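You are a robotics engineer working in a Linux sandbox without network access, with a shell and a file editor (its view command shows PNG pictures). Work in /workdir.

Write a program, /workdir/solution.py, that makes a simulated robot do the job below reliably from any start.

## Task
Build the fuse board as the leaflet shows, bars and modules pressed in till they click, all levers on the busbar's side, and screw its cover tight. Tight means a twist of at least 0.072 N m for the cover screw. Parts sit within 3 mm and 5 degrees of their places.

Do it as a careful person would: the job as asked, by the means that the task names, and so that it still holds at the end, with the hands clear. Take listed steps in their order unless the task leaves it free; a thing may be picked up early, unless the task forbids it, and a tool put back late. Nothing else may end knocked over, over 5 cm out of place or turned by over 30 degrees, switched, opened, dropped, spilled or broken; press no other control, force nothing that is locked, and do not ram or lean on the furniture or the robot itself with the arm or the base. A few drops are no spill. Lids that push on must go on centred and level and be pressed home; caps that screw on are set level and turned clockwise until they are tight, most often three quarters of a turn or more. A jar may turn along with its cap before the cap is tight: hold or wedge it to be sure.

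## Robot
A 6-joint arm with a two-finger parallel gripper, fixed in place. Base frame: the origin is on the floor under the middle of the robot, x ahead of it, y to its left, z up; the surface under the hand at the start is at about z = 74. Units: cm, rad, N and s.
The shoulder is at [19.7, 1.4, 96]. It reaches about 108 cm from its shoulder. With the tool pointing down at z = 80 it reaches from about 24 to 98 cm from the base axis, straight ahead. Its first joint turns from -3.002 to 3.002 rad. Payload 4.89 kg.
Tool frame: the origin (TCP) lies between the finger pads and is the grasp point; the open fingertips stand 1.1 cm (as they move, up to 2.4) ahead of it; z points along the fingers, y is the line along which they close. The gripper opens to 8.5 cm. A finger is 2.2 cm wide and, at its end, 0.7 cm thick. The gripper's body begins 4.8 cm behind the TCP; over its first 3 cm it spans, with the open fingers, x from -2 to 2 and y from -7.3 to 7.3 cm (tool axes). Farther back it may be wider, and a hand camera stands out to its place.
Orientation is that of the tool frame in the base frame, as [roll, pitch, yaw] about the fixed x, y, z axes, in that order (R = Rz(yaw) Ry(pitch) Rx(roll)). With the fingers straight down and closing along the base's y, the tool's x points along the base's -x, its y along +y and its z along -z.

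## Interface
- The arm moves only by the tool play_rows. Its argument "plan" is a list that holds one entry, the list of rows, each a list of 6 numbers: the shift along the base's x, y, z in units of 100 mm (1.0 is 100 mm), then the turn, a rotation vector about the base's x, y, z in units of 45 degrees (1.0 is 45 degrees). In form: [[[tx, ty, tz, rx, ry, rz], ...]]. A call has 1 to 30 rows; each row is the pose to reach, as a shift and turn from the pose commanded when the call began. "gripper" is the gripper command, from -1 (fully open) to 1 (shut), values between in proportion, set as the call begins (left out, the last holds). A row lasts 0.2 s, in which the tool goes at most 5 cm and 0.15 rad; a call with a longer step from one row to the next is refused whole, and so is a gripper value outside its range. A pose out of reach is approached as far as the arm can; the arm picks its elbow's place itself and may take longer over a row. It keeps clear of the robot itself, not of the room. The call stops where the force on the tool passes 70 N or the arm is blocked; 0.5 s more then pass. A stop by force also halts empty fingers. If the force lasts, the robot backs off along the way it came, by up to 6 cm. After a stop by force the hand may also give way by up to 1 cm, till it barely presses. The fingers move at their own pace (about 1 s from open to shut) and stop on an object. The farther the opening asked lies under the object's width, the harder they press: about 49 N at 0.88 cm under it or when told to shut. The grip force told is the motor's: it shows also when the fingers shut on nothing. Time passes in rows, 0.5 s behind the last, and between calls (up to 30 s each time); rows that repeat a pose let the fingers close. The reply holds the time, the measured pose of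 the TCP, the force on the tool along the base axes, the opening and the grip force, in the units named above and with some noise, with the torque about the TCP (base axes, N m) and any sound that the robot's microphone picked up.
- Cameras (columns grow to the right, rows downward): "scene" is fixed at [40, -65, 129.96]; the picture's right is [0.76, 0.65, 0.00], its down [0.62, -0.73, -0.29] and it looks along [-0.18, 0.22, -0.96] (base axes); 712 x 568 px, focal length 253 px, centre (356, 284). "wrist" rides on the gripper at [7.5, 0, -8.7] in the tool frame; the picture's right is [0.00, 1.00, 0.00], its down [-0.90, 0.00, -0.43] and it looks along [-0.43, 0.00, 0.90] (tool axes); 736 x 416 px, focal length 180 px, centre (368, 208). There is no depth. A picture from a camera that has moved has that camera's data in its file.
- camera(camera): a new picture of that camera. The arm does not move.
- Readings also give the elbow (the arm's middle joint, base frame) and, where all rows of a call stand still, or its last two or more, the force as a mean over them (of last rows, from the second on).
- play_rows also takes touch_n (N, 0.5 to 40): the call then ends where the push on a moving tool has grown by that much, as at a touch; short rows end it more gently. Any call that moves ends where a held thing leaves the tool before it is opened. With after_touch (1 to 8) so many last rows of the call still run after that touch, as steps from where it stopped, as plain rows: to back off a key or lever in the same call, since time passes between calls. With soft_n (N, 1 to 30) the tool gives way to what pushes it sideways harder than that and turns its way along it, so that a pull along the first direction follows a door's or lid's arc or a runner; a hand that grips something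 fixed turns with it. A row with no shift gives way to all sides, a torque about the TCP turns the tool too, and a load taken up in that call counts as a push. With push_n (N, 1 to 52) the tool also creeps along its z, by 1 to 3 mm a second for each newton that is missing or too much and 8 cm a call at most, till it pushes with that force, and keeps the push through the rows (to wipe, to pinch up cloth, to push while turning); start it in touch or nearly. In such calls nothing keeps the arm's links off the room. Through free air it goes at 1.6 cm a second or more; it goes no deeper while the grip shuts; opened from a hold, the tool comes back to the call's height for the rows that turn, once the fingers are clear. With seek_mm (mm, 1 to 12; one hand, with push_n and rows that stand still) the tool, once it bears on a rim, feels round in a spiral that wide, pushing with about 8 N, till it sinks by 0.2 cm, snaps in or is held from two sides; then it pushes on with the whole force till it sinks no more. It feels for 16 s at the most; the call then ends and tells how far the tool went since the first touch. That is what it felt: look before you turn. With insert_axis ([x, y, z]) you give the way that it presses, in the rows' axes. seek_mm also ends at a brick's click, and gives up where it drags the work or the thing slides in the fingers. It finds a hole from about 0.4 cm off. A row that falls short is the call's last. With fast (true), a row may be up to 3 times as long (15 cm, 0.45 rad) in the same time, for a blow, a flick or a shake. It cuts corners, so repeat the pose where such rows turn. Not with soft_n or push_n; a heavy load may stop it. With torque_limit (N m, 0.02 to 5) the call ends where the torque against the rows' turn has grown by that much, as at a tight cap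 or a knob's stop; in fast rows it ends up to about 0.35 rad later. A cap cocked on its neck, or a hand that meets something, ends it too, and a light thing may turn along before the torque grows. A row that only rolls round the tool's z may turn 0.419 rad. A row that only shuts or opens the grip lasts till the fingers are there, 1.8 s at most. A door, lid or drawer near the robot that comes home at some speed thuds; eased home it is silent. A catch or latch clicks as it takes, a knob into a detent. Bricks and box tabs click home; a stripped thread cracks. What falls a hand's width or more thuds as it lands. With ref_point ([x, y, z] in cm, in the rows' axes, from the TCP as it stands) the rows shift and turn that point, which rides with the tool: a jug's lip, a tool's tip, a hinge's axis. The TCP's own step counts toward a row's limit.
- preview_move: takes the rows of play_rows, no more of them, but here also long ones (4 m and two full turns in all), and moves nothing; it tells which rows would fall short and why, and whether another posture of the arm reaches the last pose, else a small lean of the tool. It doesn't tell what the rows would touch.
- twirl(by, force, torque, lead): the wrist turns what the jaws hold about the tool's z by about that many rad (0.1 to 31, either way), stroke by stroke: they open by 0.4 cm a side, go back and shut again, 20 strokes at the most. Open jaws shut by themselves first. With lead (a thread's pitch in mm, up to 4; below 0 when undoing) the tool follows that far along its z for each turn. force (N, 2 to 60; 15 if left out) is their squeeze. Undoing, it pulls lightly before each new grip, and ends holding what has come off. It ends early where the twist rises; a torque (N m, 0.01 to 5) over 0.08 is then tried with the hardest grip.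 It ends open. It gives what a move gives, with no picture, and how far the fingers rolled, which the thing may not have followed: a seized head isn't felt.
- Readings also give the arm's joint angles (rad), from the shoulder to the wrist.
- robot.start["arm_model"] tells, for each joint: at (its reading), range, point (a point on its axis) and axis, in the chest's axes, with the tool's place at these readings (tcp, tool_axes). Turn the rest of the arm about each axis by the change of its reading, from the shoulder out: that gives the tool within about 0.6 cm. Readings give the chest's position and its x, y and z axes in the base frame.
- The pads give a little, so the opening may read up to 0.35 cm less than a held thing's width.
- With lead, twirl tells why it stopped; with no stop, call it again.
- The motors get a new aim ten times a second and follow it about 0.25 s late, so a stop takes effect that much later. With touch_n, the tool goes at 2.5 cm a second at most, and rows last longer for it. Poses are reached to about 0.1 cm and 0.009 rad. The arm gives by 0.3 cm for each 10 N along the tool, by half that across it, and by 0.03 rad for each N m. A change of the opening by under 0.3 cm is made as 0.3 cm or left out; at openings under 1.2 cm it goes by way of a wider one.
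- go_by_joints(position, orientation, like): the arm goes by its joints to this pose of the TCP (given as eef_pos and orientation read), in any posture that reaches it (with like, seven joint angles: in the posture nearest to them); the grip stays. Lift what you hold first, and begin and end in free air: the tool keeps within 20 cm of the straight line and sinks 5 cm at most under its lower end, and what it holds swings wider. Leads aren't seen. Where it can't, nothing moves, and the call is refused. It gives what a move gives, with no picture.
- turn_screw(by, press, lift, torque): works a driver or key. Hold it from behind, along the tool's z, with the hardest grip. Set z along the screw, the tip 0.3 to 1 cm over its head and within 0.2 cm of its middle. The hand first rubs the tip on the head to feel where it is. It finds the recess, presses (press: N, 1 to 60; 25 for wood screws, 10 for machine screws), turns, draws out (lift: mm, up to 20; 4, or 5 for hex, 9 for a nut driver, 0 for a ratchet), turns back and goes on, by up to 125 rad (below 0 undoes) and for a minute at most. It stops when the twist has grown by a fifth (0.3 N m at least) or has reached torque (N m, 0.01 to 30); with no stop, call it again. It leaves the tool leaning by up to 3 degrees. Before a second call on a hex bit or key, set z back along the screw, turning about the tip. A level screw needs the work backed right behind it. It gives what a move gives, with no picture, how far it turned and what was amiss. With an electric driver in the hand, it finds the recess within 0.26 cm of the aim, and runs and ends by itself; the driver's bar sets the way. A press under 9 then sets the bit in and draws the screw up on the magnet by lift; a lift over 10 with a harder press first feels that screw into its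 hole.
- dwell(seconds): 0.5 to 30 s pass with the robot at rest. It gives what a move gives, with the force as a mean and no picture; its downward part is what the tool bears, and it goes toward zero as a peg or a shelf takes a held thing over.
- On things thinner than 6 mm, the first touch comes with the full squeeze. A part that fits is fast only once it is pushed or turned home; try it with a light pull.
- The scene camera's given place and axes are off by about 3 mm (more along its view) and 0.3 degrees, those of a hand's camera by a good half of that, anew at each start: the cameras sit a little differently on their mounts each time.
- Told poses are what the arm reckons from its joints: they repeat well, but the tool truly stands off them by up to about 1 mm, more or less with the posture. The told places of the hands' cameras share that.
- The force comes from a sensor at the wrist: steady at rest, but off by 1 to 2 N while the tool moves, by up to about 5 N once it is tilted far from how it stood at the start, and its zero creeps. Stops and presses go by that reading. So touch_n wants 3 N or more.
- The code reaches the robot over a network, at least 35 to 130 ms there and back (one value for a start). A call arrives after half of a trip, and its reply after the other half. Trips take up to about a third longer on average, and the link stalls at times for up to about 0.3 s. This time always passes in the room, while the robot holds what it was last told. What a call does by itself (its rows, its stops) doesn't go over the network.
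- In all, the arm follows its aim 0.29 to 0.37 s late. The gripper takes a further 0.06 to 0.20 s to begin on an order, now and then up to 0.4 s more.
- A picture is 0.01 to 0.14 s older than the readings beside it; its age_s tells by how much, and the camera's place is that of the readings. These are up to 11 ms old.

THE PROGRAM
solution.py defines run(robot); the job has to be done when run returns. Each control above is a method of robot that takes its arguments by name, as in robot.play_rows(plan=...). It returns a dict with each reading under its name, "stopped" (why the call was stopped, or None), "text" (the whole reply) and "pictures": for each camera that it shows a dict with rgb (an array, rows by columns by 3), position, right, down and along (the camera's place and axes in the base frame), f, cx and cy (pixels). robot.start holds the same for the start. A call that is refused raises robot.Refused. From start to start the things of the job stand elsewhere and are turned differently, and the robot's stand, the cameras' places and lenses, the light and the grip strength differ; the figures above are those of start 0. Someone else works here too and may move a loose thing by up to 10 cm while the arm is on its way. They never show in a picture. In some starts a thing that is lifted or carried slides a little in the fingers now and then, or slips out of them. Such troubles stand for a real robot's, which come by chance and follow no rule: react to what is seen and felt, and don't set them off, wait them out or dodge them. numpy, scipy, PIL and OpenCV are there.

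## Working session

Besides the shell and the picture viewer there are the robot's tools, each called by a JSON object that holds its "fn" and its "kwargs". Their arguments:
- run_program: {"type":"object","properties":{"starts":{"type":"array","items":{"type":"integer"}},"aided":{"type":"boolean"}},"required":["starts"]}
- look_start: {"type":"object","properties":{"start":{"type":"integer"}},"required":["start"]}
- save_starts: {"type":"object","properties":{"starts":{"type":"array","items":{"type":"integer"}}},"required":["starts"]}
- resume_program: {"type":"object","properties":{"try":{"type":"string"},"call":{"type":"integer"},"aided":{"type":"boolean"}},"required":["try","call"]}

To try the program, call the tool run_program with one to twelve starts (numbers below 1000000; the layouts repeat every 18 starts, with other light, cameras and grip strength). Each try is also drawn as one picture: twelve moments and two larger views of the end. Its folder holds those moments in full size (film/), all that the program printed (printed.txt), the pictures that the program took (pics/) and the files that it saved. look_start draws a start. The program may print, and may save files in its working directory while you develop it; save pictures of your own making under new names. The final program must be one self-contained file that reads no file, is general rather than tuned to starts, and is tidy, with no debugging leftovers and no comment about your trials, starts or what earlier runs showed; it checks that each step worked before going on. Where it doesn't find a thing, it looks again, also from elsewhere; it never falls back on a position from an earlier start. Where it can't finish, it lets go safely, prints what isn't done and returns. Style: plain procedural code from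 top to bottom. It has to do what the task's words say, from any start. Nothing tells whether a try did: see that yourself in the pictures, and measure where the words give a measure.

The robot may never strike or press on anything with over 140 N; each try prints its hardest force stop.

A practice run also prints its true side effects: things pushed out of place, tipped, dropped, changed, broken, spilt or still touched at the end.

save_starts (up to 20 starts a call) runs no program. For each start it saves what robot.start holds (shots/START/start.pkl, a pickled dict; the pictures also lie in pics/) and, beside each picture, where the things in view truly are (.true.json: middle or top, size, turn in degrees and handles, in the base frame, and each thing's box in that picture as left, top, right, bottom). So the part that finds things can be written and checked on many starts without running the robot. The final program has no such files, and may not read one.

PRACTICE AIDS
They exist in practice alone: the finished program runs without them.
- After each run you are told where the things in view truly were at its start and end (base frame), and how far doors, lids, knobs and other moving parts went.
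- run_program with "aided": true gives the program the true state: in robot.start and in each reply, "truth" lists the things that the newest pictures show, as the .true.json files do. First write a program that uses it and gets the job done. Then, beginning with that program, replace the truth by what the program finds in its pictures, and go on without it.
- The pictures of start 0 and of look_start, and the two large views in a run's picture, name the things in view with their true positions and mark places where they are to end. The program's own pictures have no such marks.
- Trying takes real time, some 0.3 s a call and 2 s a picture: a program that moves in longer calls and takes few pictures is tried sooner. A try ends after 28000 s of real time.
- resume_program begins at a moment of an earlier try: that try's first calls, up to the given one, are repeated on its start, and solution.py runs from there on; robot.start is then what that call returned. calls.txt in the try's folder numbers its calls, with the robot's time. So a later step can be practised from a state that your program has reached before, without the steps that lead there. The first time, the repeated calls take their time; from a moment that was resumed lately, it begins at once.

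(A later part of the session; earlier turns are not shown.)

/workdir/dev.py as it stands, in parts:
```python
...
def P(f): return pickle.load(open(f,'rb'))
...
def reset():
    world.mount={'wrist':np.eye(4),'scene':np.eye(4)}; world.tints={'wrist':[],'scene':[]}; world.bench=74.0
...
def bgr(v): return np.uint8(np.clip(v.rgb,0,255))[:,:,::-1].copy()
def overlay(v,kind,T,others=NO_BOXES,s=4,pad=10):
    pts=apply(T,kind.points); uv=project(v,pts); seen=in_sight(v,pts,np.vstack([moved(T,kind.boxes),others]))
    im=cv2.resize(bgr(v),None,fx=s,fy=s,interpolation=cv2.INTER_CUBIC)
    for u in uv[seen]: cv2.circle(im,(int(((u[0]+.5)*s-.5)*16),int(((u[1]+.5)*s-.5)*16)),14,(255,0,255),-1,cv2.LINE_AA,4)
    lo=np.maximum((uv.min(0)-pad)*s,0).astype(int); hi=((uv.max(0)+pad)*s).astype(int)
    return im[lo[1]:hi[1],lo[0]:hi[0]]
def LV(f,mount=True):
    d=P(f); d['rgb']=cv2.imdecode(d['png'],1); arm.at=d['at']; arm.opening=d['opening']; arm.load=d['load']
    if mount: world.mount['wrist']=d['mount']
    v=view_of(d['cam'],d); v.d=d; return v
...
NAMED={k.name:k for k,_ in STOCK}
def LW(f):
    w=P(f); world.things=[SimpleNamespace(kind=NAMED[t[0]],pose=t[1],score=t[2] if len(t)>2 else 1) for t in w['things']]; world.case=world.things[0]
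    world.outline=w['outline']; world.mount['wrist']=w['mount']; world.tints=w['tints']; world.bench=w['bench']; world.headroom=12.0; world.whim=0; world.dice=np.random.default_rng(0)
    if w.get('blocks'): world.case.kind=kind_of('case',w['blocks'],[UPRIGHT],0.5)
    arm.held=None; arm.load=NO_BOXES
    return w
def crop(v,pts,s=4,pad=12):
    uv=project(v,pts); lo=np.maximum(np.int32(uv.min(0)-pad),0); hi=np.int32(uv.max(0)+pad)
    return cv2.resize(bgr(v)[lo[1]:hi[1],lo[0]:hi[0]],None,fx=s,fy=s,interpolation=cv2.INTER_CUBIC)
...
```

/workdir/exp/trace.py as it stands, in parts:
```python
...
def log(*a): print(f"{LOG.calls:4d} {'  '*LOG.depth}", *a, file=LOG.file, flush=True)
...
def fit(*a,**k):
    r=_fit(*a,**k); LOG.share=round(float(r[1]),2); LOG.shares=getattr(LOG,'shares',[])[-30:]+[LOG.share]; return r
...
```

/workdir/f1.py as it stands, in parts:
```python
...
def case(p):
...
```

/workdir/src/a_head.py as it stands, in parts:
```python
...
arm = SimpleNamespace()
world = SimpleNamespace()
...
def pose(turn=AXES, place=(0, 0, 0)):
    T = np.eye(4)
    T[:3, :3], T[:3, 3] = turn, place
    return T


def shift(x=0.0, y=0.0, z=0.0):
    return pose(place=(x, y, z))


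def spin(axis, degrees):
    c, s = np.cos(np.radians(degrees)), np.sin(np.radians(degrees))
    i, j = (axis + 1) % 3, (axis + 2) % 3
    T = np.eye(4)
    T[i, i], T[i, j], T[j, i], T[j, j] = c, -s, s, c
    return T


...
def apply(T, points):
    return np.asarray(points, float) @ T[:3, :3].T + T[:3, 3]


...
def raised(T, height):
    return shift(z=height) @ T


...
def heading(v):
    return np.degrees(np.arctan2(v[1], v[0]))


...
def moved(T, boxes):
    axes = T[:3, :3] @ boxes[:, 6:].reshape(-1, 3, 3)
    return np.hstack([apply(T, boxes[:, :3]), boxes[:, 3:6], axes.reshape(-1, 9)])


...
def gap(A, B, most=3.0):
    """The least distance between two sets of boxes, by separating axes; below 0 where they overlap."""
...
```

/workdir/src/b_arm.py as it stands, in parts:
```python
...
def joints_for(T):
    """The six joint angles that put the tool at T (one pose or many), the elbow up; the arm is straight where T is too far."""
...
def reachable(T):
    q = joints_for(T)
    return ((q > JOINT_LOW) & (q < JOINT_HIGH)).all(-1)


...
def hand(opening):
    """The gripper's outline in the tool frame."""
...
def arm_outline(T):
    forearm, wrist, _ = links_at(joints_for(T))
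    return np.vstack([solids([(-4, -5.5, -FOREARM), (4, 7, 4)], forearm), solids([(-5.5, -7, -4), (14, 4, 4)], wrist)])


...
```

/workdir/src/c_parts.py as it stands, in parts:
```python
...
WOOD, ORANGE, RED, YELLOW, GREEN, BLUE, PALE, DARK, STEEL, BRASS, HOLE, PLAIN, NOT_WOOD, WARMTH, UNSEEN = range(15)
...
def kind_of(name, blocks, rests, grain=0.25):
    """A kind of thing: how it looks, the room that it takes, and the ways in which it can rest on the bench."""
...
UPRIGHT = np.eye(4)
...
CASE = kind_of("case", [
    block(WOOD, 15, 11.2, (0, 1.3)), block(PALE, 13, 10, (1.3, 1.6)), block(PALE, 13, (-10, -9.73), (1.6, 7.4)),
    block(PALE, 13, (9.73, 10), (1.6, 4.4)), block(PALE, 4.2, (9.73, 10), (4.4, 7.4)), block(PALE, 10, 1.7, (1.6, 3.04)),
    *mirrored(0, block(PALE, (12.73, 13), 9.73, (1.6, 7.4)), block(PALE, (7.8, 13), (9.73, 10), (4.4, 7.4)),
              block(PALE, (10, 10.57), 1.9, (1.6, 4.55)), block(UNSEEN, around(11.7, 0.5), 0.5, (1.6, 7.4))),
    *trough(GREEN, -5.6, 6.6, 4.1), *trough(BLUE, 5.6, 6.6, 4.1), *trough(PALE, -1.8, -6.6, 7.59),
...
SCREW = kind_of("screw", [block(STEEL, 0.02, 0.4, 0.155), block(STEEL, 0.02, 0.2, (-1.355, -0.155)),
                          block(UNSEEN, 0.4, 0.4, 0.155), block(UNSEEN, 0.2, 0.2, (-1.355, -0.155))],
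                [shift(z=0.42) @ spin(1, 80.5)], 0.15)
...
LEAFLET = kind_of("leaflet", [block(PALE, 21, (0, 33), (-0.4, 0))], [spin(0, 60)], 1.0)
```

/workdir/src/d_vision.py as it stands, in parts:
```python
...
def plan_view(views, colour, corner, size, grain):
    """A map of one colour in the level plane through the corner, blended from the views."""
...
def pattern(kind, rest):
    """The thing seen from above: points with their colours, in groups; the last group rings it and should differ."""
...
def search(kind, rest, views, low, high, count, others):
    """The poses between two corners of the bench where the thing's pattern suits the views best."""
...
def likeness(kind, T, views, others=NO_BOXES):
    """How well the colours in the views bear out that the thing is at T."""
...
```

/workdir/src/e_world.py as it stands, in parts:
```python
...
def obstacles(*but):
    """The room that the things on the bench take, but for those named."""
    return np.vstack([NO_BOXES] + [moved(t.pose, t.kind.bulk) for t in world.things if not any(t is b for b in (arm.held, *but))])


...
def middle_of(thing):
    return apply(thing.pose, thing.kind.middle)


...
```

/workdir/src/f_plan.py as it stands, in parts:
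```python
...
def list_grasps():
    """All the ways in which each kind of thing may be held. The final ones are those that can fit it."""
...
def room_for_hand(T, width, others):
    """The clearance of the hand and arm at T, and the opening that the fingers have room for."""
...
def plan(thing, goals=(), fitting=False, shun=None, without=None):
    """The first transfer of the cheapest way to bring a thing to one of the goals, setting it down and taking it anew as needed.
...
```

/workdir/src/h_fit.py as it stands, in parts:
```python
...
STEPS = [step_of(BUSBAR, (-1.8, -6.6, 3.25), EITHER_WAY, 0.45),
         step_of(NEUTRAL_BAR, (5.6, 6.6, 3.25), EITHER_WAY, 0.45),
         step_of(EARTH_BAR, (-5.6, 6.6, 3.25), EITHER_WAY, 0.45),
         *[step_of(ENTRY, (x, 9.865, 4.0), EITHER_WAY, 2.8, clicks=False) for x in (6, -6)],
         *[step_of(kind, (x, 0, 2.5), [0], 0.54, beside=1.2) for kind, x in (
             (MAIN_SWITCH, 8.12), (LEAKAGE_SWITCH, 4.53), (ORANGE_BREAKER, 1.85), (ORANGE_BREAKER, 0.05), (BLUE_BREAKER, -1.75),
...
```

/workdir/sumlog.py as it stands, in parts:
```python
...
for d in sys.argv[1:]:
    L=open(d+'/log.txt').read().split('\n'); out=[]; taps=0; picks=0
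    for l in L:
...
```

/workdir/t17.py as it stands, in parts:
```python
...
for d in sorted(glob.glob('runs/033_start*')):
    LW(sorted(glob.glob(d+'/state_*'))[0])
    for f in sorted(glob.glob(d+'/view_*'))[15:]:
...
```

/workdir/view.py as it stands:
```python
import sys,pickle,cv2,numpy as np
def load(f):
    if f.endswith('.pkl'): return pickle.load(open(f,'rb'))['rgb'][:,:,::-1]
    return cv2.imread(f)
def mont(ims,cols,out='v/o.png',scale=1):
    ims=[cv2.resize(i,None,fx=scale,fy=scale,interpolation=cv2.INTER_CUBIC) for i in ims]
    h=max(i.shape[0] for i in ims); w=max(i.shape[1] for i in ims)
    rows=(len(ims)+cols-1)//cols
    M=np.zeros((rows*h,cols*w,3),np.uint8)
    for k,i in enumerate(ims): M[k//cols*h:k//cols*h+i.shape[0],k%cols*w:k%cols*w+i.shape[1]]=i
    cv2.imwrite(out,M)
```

View /workdir/v/o.png

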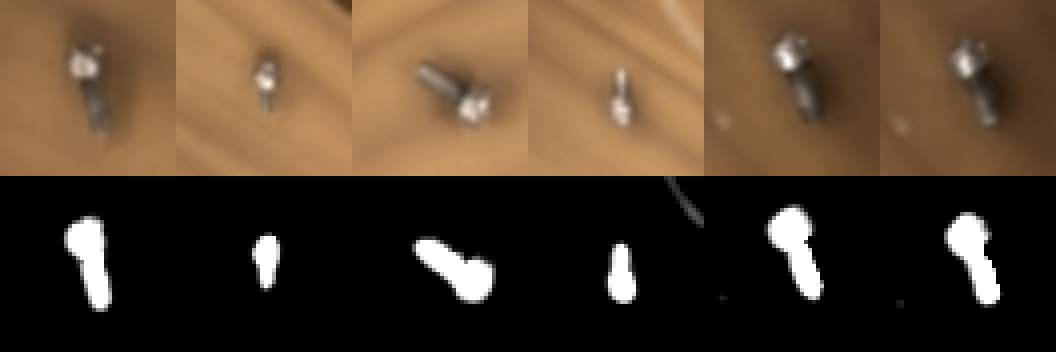

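```bash
cd /workdir && ls runs/033_start54 | grep -v "view_\|state_"; grep -h "confirm screw " runs/*/log.txt | wc -l; grep -l "confirm screw " runs/*/log.txt | xargs -n1 dirname | tr '\n' ' '; cat > t18.py <<'E'
from dev import *
import re
def blob(T,view):
    c=apply(T,SCREW.middle); g=.04; n=90
    low=np.r_[c[:2]-g*n/2,world.bench+.33]
    m=plan_view([view],STEEL,low,(n,n),g)
    cnt,lab=cv2.connectedComponents(np.uint8(m>.5))
    if cnt<2: return m,None
    k=np.bincount(lab[20:70,20:70].ravel(),minlength=cnt)[1:].argmax()+1
    p=np.argwhere(lab==k)[:,::-1]*g+low[:2]
    mid=p.mean(0); u=np.linalg.svd(p-mid,full_matrices=False)[2]
    a,b=((p-mid)@u.T).T
    if (a**3).mean()>0: u=-u; a=-a
    L=a.max()-a.min(); t=(a-a.min())/L
    w=[np.ptp(b[(t>=lo)&(t<=hi)]) for lo,hi in((.15,.45),(.65,.95))]
    return m,dict(L=L,ws=w[0],wh=w[1],A=len(p)*g*g,skew=(a**3).mean()/a.std()**3,yaw=heading(u[0]),mid=mid+u[0]*(a.max()+a.min())/2)
ims=[]
for d in sorted(glob.glob('runs/0[23][0-9]_start*')):
    try: L=open(d+'/log.txt').read()
    except: continue
    st=sorted(glob.glob(d+'/state_*'))
    if not st: continue
    LW(st[0])
    for ok,n,pos,yaw in re.findall(r'confirm screw (\w+) view (\d+) \[(.*?)\] yaw (\S+)',L):
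        v=LV(d+f'/view_{int(n):03d}.pkl'); T=shift(*map(float,pos.split()))@spin(2,float(yaw))@pose(SCREW.rests[0][:3,:3])
        m,s=blob(T,v); ims.append(cv2.putText(np.dstack([np.uint8(m*255)]*3)[::-1].copy(),str(len(ims)),(0,12),0,.45,(0,255,0) if ok=='True' else (0,0,255)))
        print(len(ims)-1,d[5:],n,ok[0],s and ' '.join(f"{k} {s[k]:.2f}" for k in('L','ws','wh','A','skew')),s and f"dyaw {(s['yaw']-float(yaw)+180)%360-180:.0f} d {(s['mid']-apply(T,SCREW.middle)[:2]).round(2)}")
mont(ims,13)
E
python t18.py
```

```text
calls.txt
film
film.png
log.txt
pics
printed.txt
solution.py
77
runs/025_start43 runs/025_start44 runs/025_start45 runs/025_start46 runs/025_start47 runs/025_start48 runs/025_start49 runs/025_start50 runs/025_start51 runs/025_start52 runs/025_start53 runs/026_start40 runs/026_start43 runs/033_start54 runs/033_start58 runs/033_start61 runs/033_start65 0 025_start43 18 F L 5.03 ws 2.75 wh 2.20 A 8.24 skew -0.01 dyaw -51 d [-0.42  0.37]
1 025_start43 42 F None None
2 025_start43 43 F L 5.03 ws 2.80 wh 2.29 A 8.85 skew -0.00 dyaw 129 d [-0.41  0.37]
3 025_start43 44 F L 5.03 ws 2.77 wh 2.29 A 8.56 skew -0.06 dyaw -51 d [-0.41  0.37]
4 025_start43 85 F L 5.03 ws 2.74 wh 2.30 A 8.78 skew -0.02 dyaw -52 d [-0.41  0.37]
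5 025_start43 86 T L 1.69 ws 0.43 wh 0.77 A 0.83 skew -0.38 dyaw 4 d [-0.01 -0.19]
6 025_start43 87 F L 5.03 ws 2.66 wh 2.12 A 7.75 skew -0.08 dyaw -84 d [-0.47  0.41]
7 025_start43 90 F None None
8 025_start43 91 T L 3.61 ws 1.51 wh 2.03 A 4.21 skew -0.25 dyaw 162 d [-1.01  0.13]
9 025_start44 22 T L 1.69 ws 0.49 wh 0.85 A 0.93 skew -0.40 dyaw 2 d [-0.02  0.07]
10 025_start44 23 F L 5.03 ws 2.55 wh 2.09 A 7.91 skew -0.01 dyaw 65 d [-0.49 -0.49]
11 025_start44 26 F L 5.03 ws 2.66 wh 2.15 A 8.22 skew -0.01 dyaw -115 d [-0.46 -0.46]
12 025_start44 27 F L 2.20 ws 0.85 wh 1.24 A 1.65 skew -0.26 dyaw -167 d [-1.39  0.66]
13 025_start44 28 F L 1.76 ws 0.97 wh 1.11 A 1.24 skew -0.12 dyaw -77 d [ 0.89 -1.37]
14 025_start44 48 F L 5.03 ws 2.61 wh 2.09 A 8.08 skew -0.00 dyaw 66 d [-0.47 -0.48]
15 025_start44 49 F None None
16 025_start44 85 F None None
17 025_start44 86 F L 0.81 ws 0.29 wh 0.29 A 0.22 skew -0.03 dyaw -152 d [ 0.84 -0.08]
18 025_start44 87 F None None
19 025_start45 17 T L 1.69 ws 0.52 wh 0.86 A 0.87 skew -0.29 dyaw -0 d [ 0.12 -0.04]
20 025_start45 18 T L 1.73 ws 0.55 wh 0.85 A 1.01 skew -0.26 dyaw -4 d [0.01 0.12]
21 025_start46 20 F L 1.65 ws 0.52 wh 0.82 A 0.89 skew -0.34 dyaw -11 d [ 0.08 -0.14]
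22 025_start46 23 T L 1.69 ws 0.50 wh 0.81 A 0.91 skew -0.29 dyaw -2 d [-0.05  0.15]
23 025_start46 24 F L 5.03 ws 2.29 wh 1.82 A 6.75 skew -0.02 dyaw -9 d [-0.6   0.55]
24 025_start46 27 F L 2.32 ws 0.60 wh 0.95 A 1.19 skew -0.33 dyaw -5 d [0.79 1.07]
25 025_start46 46 T L 3.67 ws 1.66 wh 2.44 A 5.23 skew -0.30 dyaw 34 d [-1.02 -0.07]
26 025_start47 25 F L 3.29 ws 0.46 wh 1.24 A 0.79 skew -0.28 dyaw -25 d [ 0.   -0.44]
27 025_start47 28 F L 3.31 ws 0.44 wh 1.16 A 0.75 skew -0.20 dyaw -24 d [-0.   -0.43]
28 025_start47 29 F L 3.27 ws 0.50 wh 1.25 A 0.79 skew -0.19 dyaw -26 d [ 0.03 -0.44]
29 025_start47 30 F L 3.57 ws 0.48 wh 1.46 A 1.06 skew -0.34 dyaw -23 d [-0.02 -0.28]
30 025_start47 49 T L 3.67 ws 1.78 wh 2.54 A 5.54 skew -0.29 dyaw 35 d [-0.98 -0.08]
31 025_start47 50 F L 4.04 ws 0.18 wh 0.19 A 0.67 skew -0.02 dyaw -9 d [ 0.03 -0.02]
32 025_start47 53 F L 4.04 ws 0.21 wh 0.23 A 0.77 skew -0.06 dyaw -8 d [-0.06 -0.01]
33 025_start47 54 F L 4.02 ws 0.19 wh 0.19 A 0.74 skew -0.01 dyaw 171 d [-0.12 -0.01]
34 025_start47 55 F L 4.01 ws 0.20 wh 0.24 A 0.74 skew -0.06 dyaw -8 d [-0.05 -0.01]
35 025_start47 108 T L 1.70 ws 0.49 wh 0.74 A 0.91 skew -0.27 dyaw -10 d [0.02 0.09]
36 025_start48 20 T L 1.66 ws 0.53 wh 0.87 A 0.94 skew -0.31 dyaw -179 d [0.07 0.08]
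37 025_start48 21 T L 1.65 ws 0.50 wh 0.85 A 0.86 skew -0.31 dyaw -177 d [ 0.02 -0.1 ]
38 025_start49 18 T L 3.62 ws 0.40 wh 0.95 A 1.04 skew -0.23 dyaw 1 d [0.44 0.51]
39 025_start50 27 F None None
40 025_start50 30 F L 1.80 ws 0.23 wh 0.44 A 0.48 skew -0.38 dyaw -64 d [-0.43 -1.21]
41 025_start50 31 F None None
42 025_start50 32 F None None
43 025_start50 53 T L 1.68 ws 0.47 wh 0.75 A 0.86 skew -0.31 dyaw 11 d [-0.14 -0.03]
44 025_start50 54 F None None
45 025_start50 57 F L 1.56 ws 0.25 wh 0.26 A 0.26 skew -0.04 dyaw -91 d [ 0.16 -0.7 ]
46 025_start50 58 F L 0.68 ws 0.17 wh 0.15 A 0.09 skew -0.22 dyaw -98 d [ 0.39 -0.47]
47 025_start50 59 F None None
48 025_start50 80 F None None
49 025_start50 81 F None None
50 025_start50 82 T L 2.12 ws 0.57 wh 0.57 A 1.08 skew -0.04 dyaw -178 d [ 0.31 -0.67]
51 025_start51 22 T L 3.34 ws 0.49 wh 0.75 A 1.25 skew -0.21 dyaw 170 d [-0.65 -0.57]
52 025_start51 23 T L 0.99 ws 0.20 wh 0.23 A 0.20 skew -0.13 dyaw -87 d [-1.13 -0.13]
53 025_start52 27 T L 1.59 ws 0.42 wh 0.88 A 0.87 skew -0.44 dyaw -179 d [0.01 0.09]
54 025_start52 28 T L 2.63 ws 1.80 wh 1.80 A 4.15 skew -0.08 dyaw 1 d [0.51 0.65]
55 025_start53 20 T L 1.68 ws 0.52 wh 0.96 A 1.06 skew -0.40 dyaw 2 d [-0.06  0.1 ]
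56 025_start53 21 T L 1.75 ws 0.59 wh 0.92 A 1.14 skew -0.26 dyaw 9 d [ 0.05 -0.02]
57 026_start40 20 T L 1.65 ws 0.53 wh 0.86 A 0.98 skew -0.30 dyaw -2 d [-0.12 -0.06]
58 026_start40 21 T L 1.72 ws 0.52 wh 0.81 A 0.97 skew -0.28 dyaw -0 d [-0.09 -0.11]
59 026_start43 18 T L 1.66 ws 0.57 wh 0.78 A 0.89 skew -0.20 dyaw 10 d [0.06 0.04]
60 026_start43 19 T L 1.63 ws 0.45 wh 0.81 A 0.84 skew -0.37 dyaw 180 d [0.08 0.03]
61 033_start54 18 T L 1.71 ws 0.50 wh 0.79 A 0.93 skew -0.27 dyaw 0 d [-0.23  0.03]
62 033_start54 19 T L 1.63 ws 0.51 wh 0.79 A 0.91 skew -0.30 dyaw 175 d [-0.04  0.06]
63 033_start54 110 T L 1.68 ws 0.48 wh 0.76 A 0.91 skew -0.27 dyaw 3 d [-0.14  0.05]
64 033_start54 113 T L 1.71 ws 0.50 wh 0.81 A 0.96 skew -0.29 dyaw 2 d [0.08 0.1 ]
65 033_start54 116 T L 1.69 ws 0.49 wh 0.82 A 0.93 skew -0.32 dyaw -172 d [-0.09  0.06]
66 033_start54 118 T L 1.69 ws 0.52 wh 0.80 A 0.92 skew -0.26 dyaw -2 d [-0.25  0.05]
67 033_start54 120 T L 1.71 ws 0.47 wh 0.84 A 0.93 skew -0.33 dyaw -5 d [-0.1   0.12]
68 033_start58 18 T L 1.69 ws 0.50 wh 0.80 A 0.88 skew -0.28 dyaw 3 d [-0.13 -0.13]
69 033_start58 19 T L 1.69 ws 0.52 wh 0.82 A 0.97 skew -0.27 dyaw 175 d [ 0.05 -0.01]
70 033_start61 20 F L 1.69 ws 0.45 wh 0.89 A 0.87 skew -0.44 dyaw -3 d [ 0.11 -0.03]
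71 033_start61 21 T L 1.65 ws 0.45 wh 0.89 A 0.85 skew -0.38 dyaw -4 d [ 0.09 -0.23]
72 033_start61 22 F L 2.13 ws 0.46 wh 0.72 A 0.98 skew -0.36 dyaw 2 d [ 0.01 -0.21]
73 033_start61 23 F L 2.13 ws 0.43 wh 0.74 A 0.98 skew -0.37 dyaw 2 d [ 0.01 -0.21]
74 033_start61 24 T L 1.71 ws 0.49 wh 0.79 A 0.91 skew -0.27 dyaw -165 d [0.04 0.05]
75 033_start65 18 T L 1.69 ws 0.52 wh 0.81 A 0.95 skew -0.25 dyaw -7 d [-0.1   0.12]
76 033_start65 19 T L 1.65 ws 0.54 wh 0.80 A 0.95 skew -0.27 dyaw -3 d [-0.03  0.15]
```

View /workdir/v/o.png

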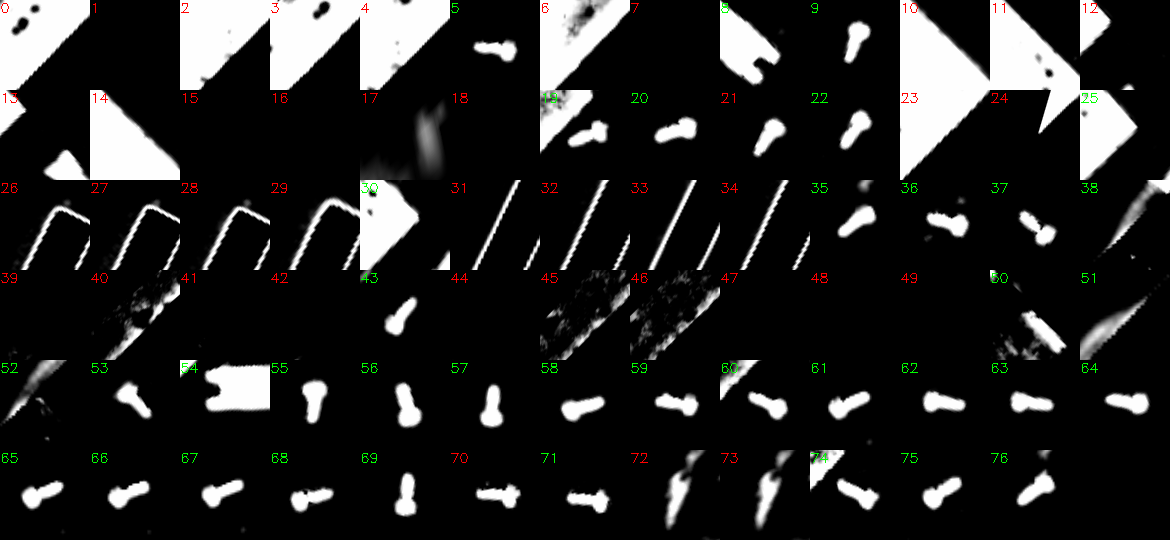

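```bash
cd /workdir && cat > t19.py <<'E'
from dev import *
list_grasps()
LW('runs/033_start54/state_1115.pkl')
for t in world.things: print(t.kind.name,middle_of(t).round(1),round(heading(t.pose[:3,0])),t.pose[:3,2].round(2))
s=[t for t in world.things if t.kind is SCREW][0]
s.pose=shift(80.1,1.0,74)@spin(2,-155)@SCREW.rests[0]
for g in SCREW.grasps:
    T=s.pose@g.pose
    print(g.final,g.rests,T[:3,2].round(2),reachable(T),reachable(raised(T,13)),[ (t.kind.name[:9],round(room_for_hand(T,.8,moved(t.pose,t.kind.bulk))[0],2)) for t in world.things if t is not s and room_for_hand(T,.8,moved(t.pose,t.kind.bulk))[0]<1])
v=LV('runs/033_start54/view_116.pkl'); a=cv2.resize(bgr(v),None,fx=.75,fy=.75)
LW('runs/033_start65/state_0568.pkl'); v=LV('runs/033_start65/view_076.pkl'); c=world.case
print(fit(c.kind,c.pose,[v])[1],likeness(c.kind,c.pose,[v]),[ (int(g[0,3]),len(g)) for g in pattern(c.kind,UPRIGHT)])
p=middle_of(c)[:2]; print(search(c.kind,UPRIGHT,[v],p-3,p+3,4,obstacles(c)),gap(moved(c.pose,c.kind.bulk),obstacles(c)))
for t in world.things[1:]: print(t.kind.name,middle_of(t).round(1),end=';')
mont([a,cv2.resize(bgr(v),None,fx=.75,fy=.75)],2)
E
python t19.py
```

```text
case [ 63.1 -48.4  79.1] 126 [0. 0. 1.]
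leaflet [ 81.  -70.3  88.4] -132 [-0.65  0.58  0.5 ]
screwdriver [ 82.3 -10.9  75.1] 49 [0.65 0.76 0.05]
screw stand [77.8 -6.3 74.6] 45 [0. 0. 1.]
screw [80.2  1.  74.3] -156 [-0.9  -0.4   0.17]
True [np.True_] [ 0.77  0.36 -0.53] True True [('case', np.float64(0.07)), ('leaflet', np.float64(0.07)), ('screwdriv', np.float64(0.07)), ('screw sta', np.float64(0.07))]
True [np.True_] [ 0.71  0.33 -0.62] True True [('screw sta', np.float64(0.7))]
True [np.True_] [ 0.81  0.38 -0.44] True True [('case', np.float64(-3.07)), ('leaflet', np.float64(-3.07)), ('screwdriv', np.float64(-3.07)), ('screw sta', np.float64(-3.07))]
False [np.True_] [-0.  0. -1.] True True [('screw sta', np.float64(0.9))]
False [np.True_] [ 0. -0. -1.] True True [('screw sta', np.float64(0.9))]
False [np.True_] [-0.45 -0.21 -0.87] True True [('screw sta', np.float64(0.55))]
False [np.True_] [ 0.45  0.21 -0.87] True True []
False [np.True_] [ 0.45  0.21 -0.87] True True []
False [np.True_] [-0.45 -0.21 -0.87] True True [('screw sta', np.float64(0.55))]
False [np.True_] [-0.64 -0.3  -0.71] False False [('screw sta', np.float64(0.9))]
False [np.True_] [ 0.64  0.3  -0.71] True True [('screw sta', np.float64(0.76))]
0.5784548433886832 0.7025871600537736 [(1, 37), (2, 30), (3, 30), (4, 37), (5, 37), (6, 40), (7, 39), (9, 6), (11, 1), (6, 40)]
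[array([[ -0.70710683,   0.70710671,   0.        ,  63.48636139],
       [ -0.70710671,  -0.70710683,   0.        , -35.241289  ],
       [  0.        ,   0.        ,   1.        ,  74.        ],
       [  0.        ,   0.        ,   0.        ,   1.        ]])] 2.298755221914887
leaflet [ 85.3 -60.8  88.4];cover [ 93.4 -17.1  75.3];screwdriver [80.5 -5.8 75.1];green lever breaker [ 45.2 -68.8  77.9];green lever breaker [ 37.1 -57.8  77.9];blue lever breaker [ 41.8 -73.8  77.9];blue lever breaker [ 37.7 -50.7  77.9];orange lever breaker [ 48.3 -61.2  77.9];blanking module [ 59.9 -15.7  74.9];screw stand [77.8  0.9 74.6];screw [80.2  7.2 74.3];screw [71.2 -5.9 74.3];
```

View /workdir/v/o.png

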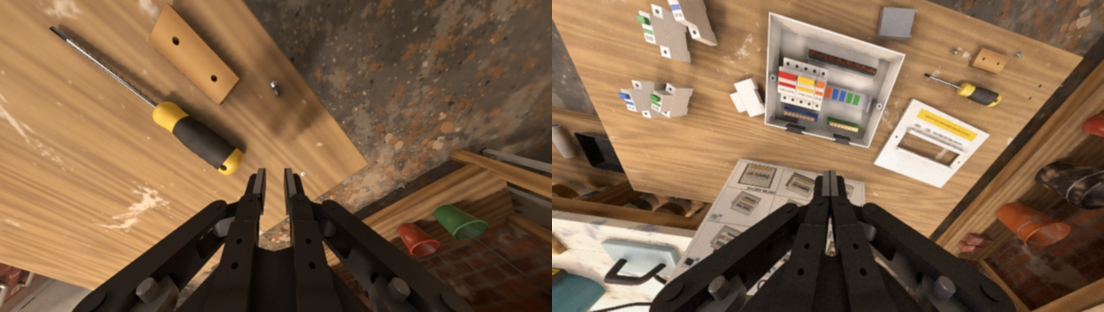

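```bash
cd /workdir && cat > t19.py <<'E'
from dev import *
list_grasps()
v=P('runs/033_start65/view_076.pkl'); LW('runs/033_start65/state_0568.pkl'); c=world.case
print([(n,round(gap(moved(c.pose,c.kind.bulk),moved(T,NAMED[n].bulk)),2)) for n,T in v['things'] if 'orange' in n])
LW('runs/033_start54/state_1115.pkl')
s=[t for t in world.things if t.kind is SCREW][0]
s.pose=shift(80.1,1.0,74)@spin(2,-155)@SCREW.rests[0]
step=STEPS[-1]; goals=[world.case.pose@step.site@spin(2,t) for t in step.turns]
print(plan(s,goals,True))
for G in goals[::2]:
    T=G@SCREW.grasps[0].pose
    print(T[:3,2].round(2),reachable(T),joints_for(T).round(1),[ (t.kind.name[:9],round(room_for_hand(T,.8,moved(t.pose,t.kind.bulk))[0],2)) for t in world.things if t is not s and room_for_hand(T,.8,moved(t.pose,t.kind.bulk))[0]<1])
E
python t19.py
```

```text
[('orange lever breaker', np.float64(-1.78))]
None
[-0.22  0.31 -0.92] False [-0.9  1.4  0.   1.   1.6 -3.1] [('case', np.float64(-0.01))]
[-0.35  0.16 -0.92] False [-0.8  1.4  0.   1.   1.7  2.8] [('case', np.float64(-0.01))]
[-0.38 -0.04 -0.92] False [-0.8  1.4  0.   1.2  1.9  2.3] [('case', np.float64(-0.01))]
[-0.31 -0.22 -0.92] True [-0.8  1.2  0.5  1.6  2.   1.8] [('case', np.float64(-0.28))]
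[-0.16 -0.35 -0.92] True [-0.8  1.   0.9  2.1  1.9  1.2] [('case', np.float64(-1.0))]
[ 0.04 -0.38 -0.92] True [-0.8  0.9  1.2  2.4  1.8  0.6] [('case', np.float64(-0.95))]
[ 0.22 -0.31 -0.92] True [-0.9  0.9  1.3  2.5  1.6  0.1] [('case', np.float64(-0.51))]
[ 0.35 -0.16 -0.92] True [-1.   0.9  1.3  2.5  1.4 -0.5] [('case', np.float64(-0.95))]
[ 0.38  0.04 -0.92] True [-1.   0.9  1.1  2.2  1.2 -1.1] [('case', np.float64(-1.0))]
[ 0.31  0.22 -0.92] True [-1.   1.   0.8  1.8  1.2 -1.7] [('case', np.float64(-0.28))]
[ 0.16  0.35 -0.92] True [-1.   1.2  0.3  1.4  1.2 -2.2] [('case', np.float64(-0.01))]
[-0.04  0.38 -0.92] False [-1.   1.4  0.   1.1  1.4 -2.7] [('case', np.float64(-0.01))]
```

```bash
cd /workdir && sed -n 1,30p t12.py; ls runs | tr '\n' ' ' | cut -c1-1500; ls runs/025_start43 | head -5
```

```text
from dev import *
list_grasps()
def simulate(th,goals,fitting):
    out=[]
    for _ in range(5):
        r=plan(th,goals,fitting)
        if not r: return out+['FAIL'],None
        out.append(f"{r.grasp.width:.1f}@{np.degrees(np.arccos(min(1,-(th.pose@r.grasp.pose)[2,2]))):.0f}>{np.degrees(np.arccos(min(1,-(r.place@r.grasp.pose)[2,2]))):.0f}")
        if r.last: return out,r
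        th.pose=r.place
    return out+['LOOP'],None
for dr in sorted(glob.glob('runs/02[45]_*'))[int(sys.argv[1])::2]:
    reset(); s,vs=LS(dr); w=LW(dr+'/world.pkl'); case=world.case; t=time.time(); line_=[]
    if '024' in dr: world.outline=bench_outline(vs+[LV(f,False) for f in sorted(glob.glob(dr+'/view_*'))]); arm.load=NO_BOXES
    for step in STEPS:
        c=[t for t in world.things if t.kind is step.kind]
        if not c: continue
        th=thing_of(step.kind)
        out,r=simulate(th,[case.pose@step.site@spin(2,a) for a in step.turns],True)
        if step.kind is not SCREW and (len(out)>3 or 'FAIL' in out or '4.7' in out[0] or '6.5' in out[0] or step.kind is BUSBAR): line_.append(step.kind.name[:7]+':'+','.join(out))
        forget(th)
        if step.kind is not SCREW: case.kind=kind_of('case',case.kind.blocks+[(c,b+step.site[:3,3]) for c,b in step.kind.blocks],[UPRIGHT],.5)
    print(dr[-2:],round(time.time()-t),'s',' | '.join(line_),flush=True)
002_start1 003_start4 004_start4 005_start4 006_start4 007_start4 008_start4 009_start4 010_start4 011_start4 012_start4 013_start4 014_start4 015_start4 016_start4 017_start4 018_start4 019_start4 020_start4 021_start18 021_start19 021_start20 021_start21 021_start22 021_start23 021_start24 021_start25 021_start26 022_start23 022_start27 022_start28 022_start29 022_start30 022_start31 022_start32 022_start33 022_start34 022_start35 023_start4 024_start36 024_start37 024_start38 024_start39 024_start40 024_start41 025_start42 025_start43 025_start44 025_start45 025_start46 025_start47 025_start48 025_start49 025_start50 025_start51 025_start52 025_start53 026_start40 026_start43 027_start43 028_start43 029_start4 030_start4 031_start4 032_start4 033_start54 033_start58 033_start61 033_start65 
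calls.txt
film
film.png
log.txt
pics
```

```bash
cd /workdir && cat >> dev.py <<'E'
FULL=kind_of('case',CASE.blocks+[(c,b+s.site[:3,3]) for s in STEPS if s.kind is not SCREW for c,b in s.kind.blocks],[UPRIGHT],.5)
def layouts():
    for dr in sorted(glob.glob('/workdir/runs/02[45]_*')):
        reset(); w=LW(dr+'/world.pkl'); s=P(dr+'/start.pkl'); arm.base=np.array(s['chest position'])+6*np.array(s['chest axes'][0])
        yield dr
E
cat > t19.py <<'E'
from dev import *
list_grasps()
for dr in layouts():
    case=world.case; others=np.vstack([moved(case.pose,FULL.bulk)]+[moved(t.pose,t.kind.bulk) for t in world.things if t.kind is LEAFLET]); out=[]
    for step in STEPS[-2:]:
        o=[]
        for g in SCREW.grasps[:3]:
            n=0
            for t in step.turns:
                T=case.pose@step.site@spin(2,t)@g.pose
                if reachable(T) and reachable(raised(T,5)) and min(gap(moved(T,hand(w)),others) for w in (.9,1.4))>-.05 and gap(arm_outline(T),others)>1: n+=1
            o.append(n)
        out.append(f"r {np.linalg.norm((apply(case.pose,step.site[:3,3])-arm.base)[:2]):.0f} {o}")
    print(dr[-2:],out)
E
python t19.py
```

```text
36 ['r 64 [9, 0, 9]', 'r 86 [1, 0, 2]']
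37 ['r 53 [9, 0, 9]', 'r 76 [9, 0, 9]']
38 ['r 69 [9, 0, 9]', 'r 72 [10, 0, 10]']
39 ['r 76 [9, 0, 9]', 'r 80 [8, 0, 10]']
40 ['r 69 [9, 0, 9]', 'r 74 [10, 0, 10]']
41 ['r 69 [8, 0, 8]', 'r 67 [11, 0, 11]']
42 ['r 72 [9, 0, 9]', 'r 74 [10, 0, 11]']
43 ['r 60 [9, 0, 9]', 'r 67 [10, 0, 10]']
44 ['r 69 [9, 0, 9]', 'r 71 [10, 0, 10]']
45 ['r 72 [9, 0, 9]', 'r 76 [10, 0, 10]']
46 ['r 76 [9, 0, 9]', 'r 76 [11, 0, 11]']
47 ['r 66 [9, 0, 9]', 'r 71 [10, 0, 10]']
48 ['r 79 [8, 0, 9]', 'r 79 [9, 0, 10]']
49 ['r 78 [8, 0, 8]', 'r 58 [11, 0, 11]']
50 ['r 57 [9, 0, 9]', 'r 80 [7, 0, 10]']
51 ['r 61 [9, 0, 9]', 'r 65 [10, 0, 10]']
52 ['r 67 [9, 0, 9]', 'r 63 [10, 0, 10]']
53 ['r 66 [8, 0, 8]', 'r 62 [11, 0, 11]']
```

```bash
cd /workdir && cat > t16.py <<'E'
from dev import *
ims=[]
d='runs/033_start54/'
LW(d+'state_1115.pkl')
for n in (112,115):
    v=LV(d+f'view_{n:03d}.pkl'); T=v.d['at']@v.d['held'][1]
    ims+=[overlay(v,SCREW,T,s=6,pad=16),crop(v,apply(T,SCREW.points),6,16)]
v=LV(d+'view_117.pkl'); ims+=[crop(v,apply(world.case.pose,[(x,0,7.7)]),6,22) for x in (11.7,-11.7)]
mont(ims,6)
E
python t16.py
```

```text
(no output)
```

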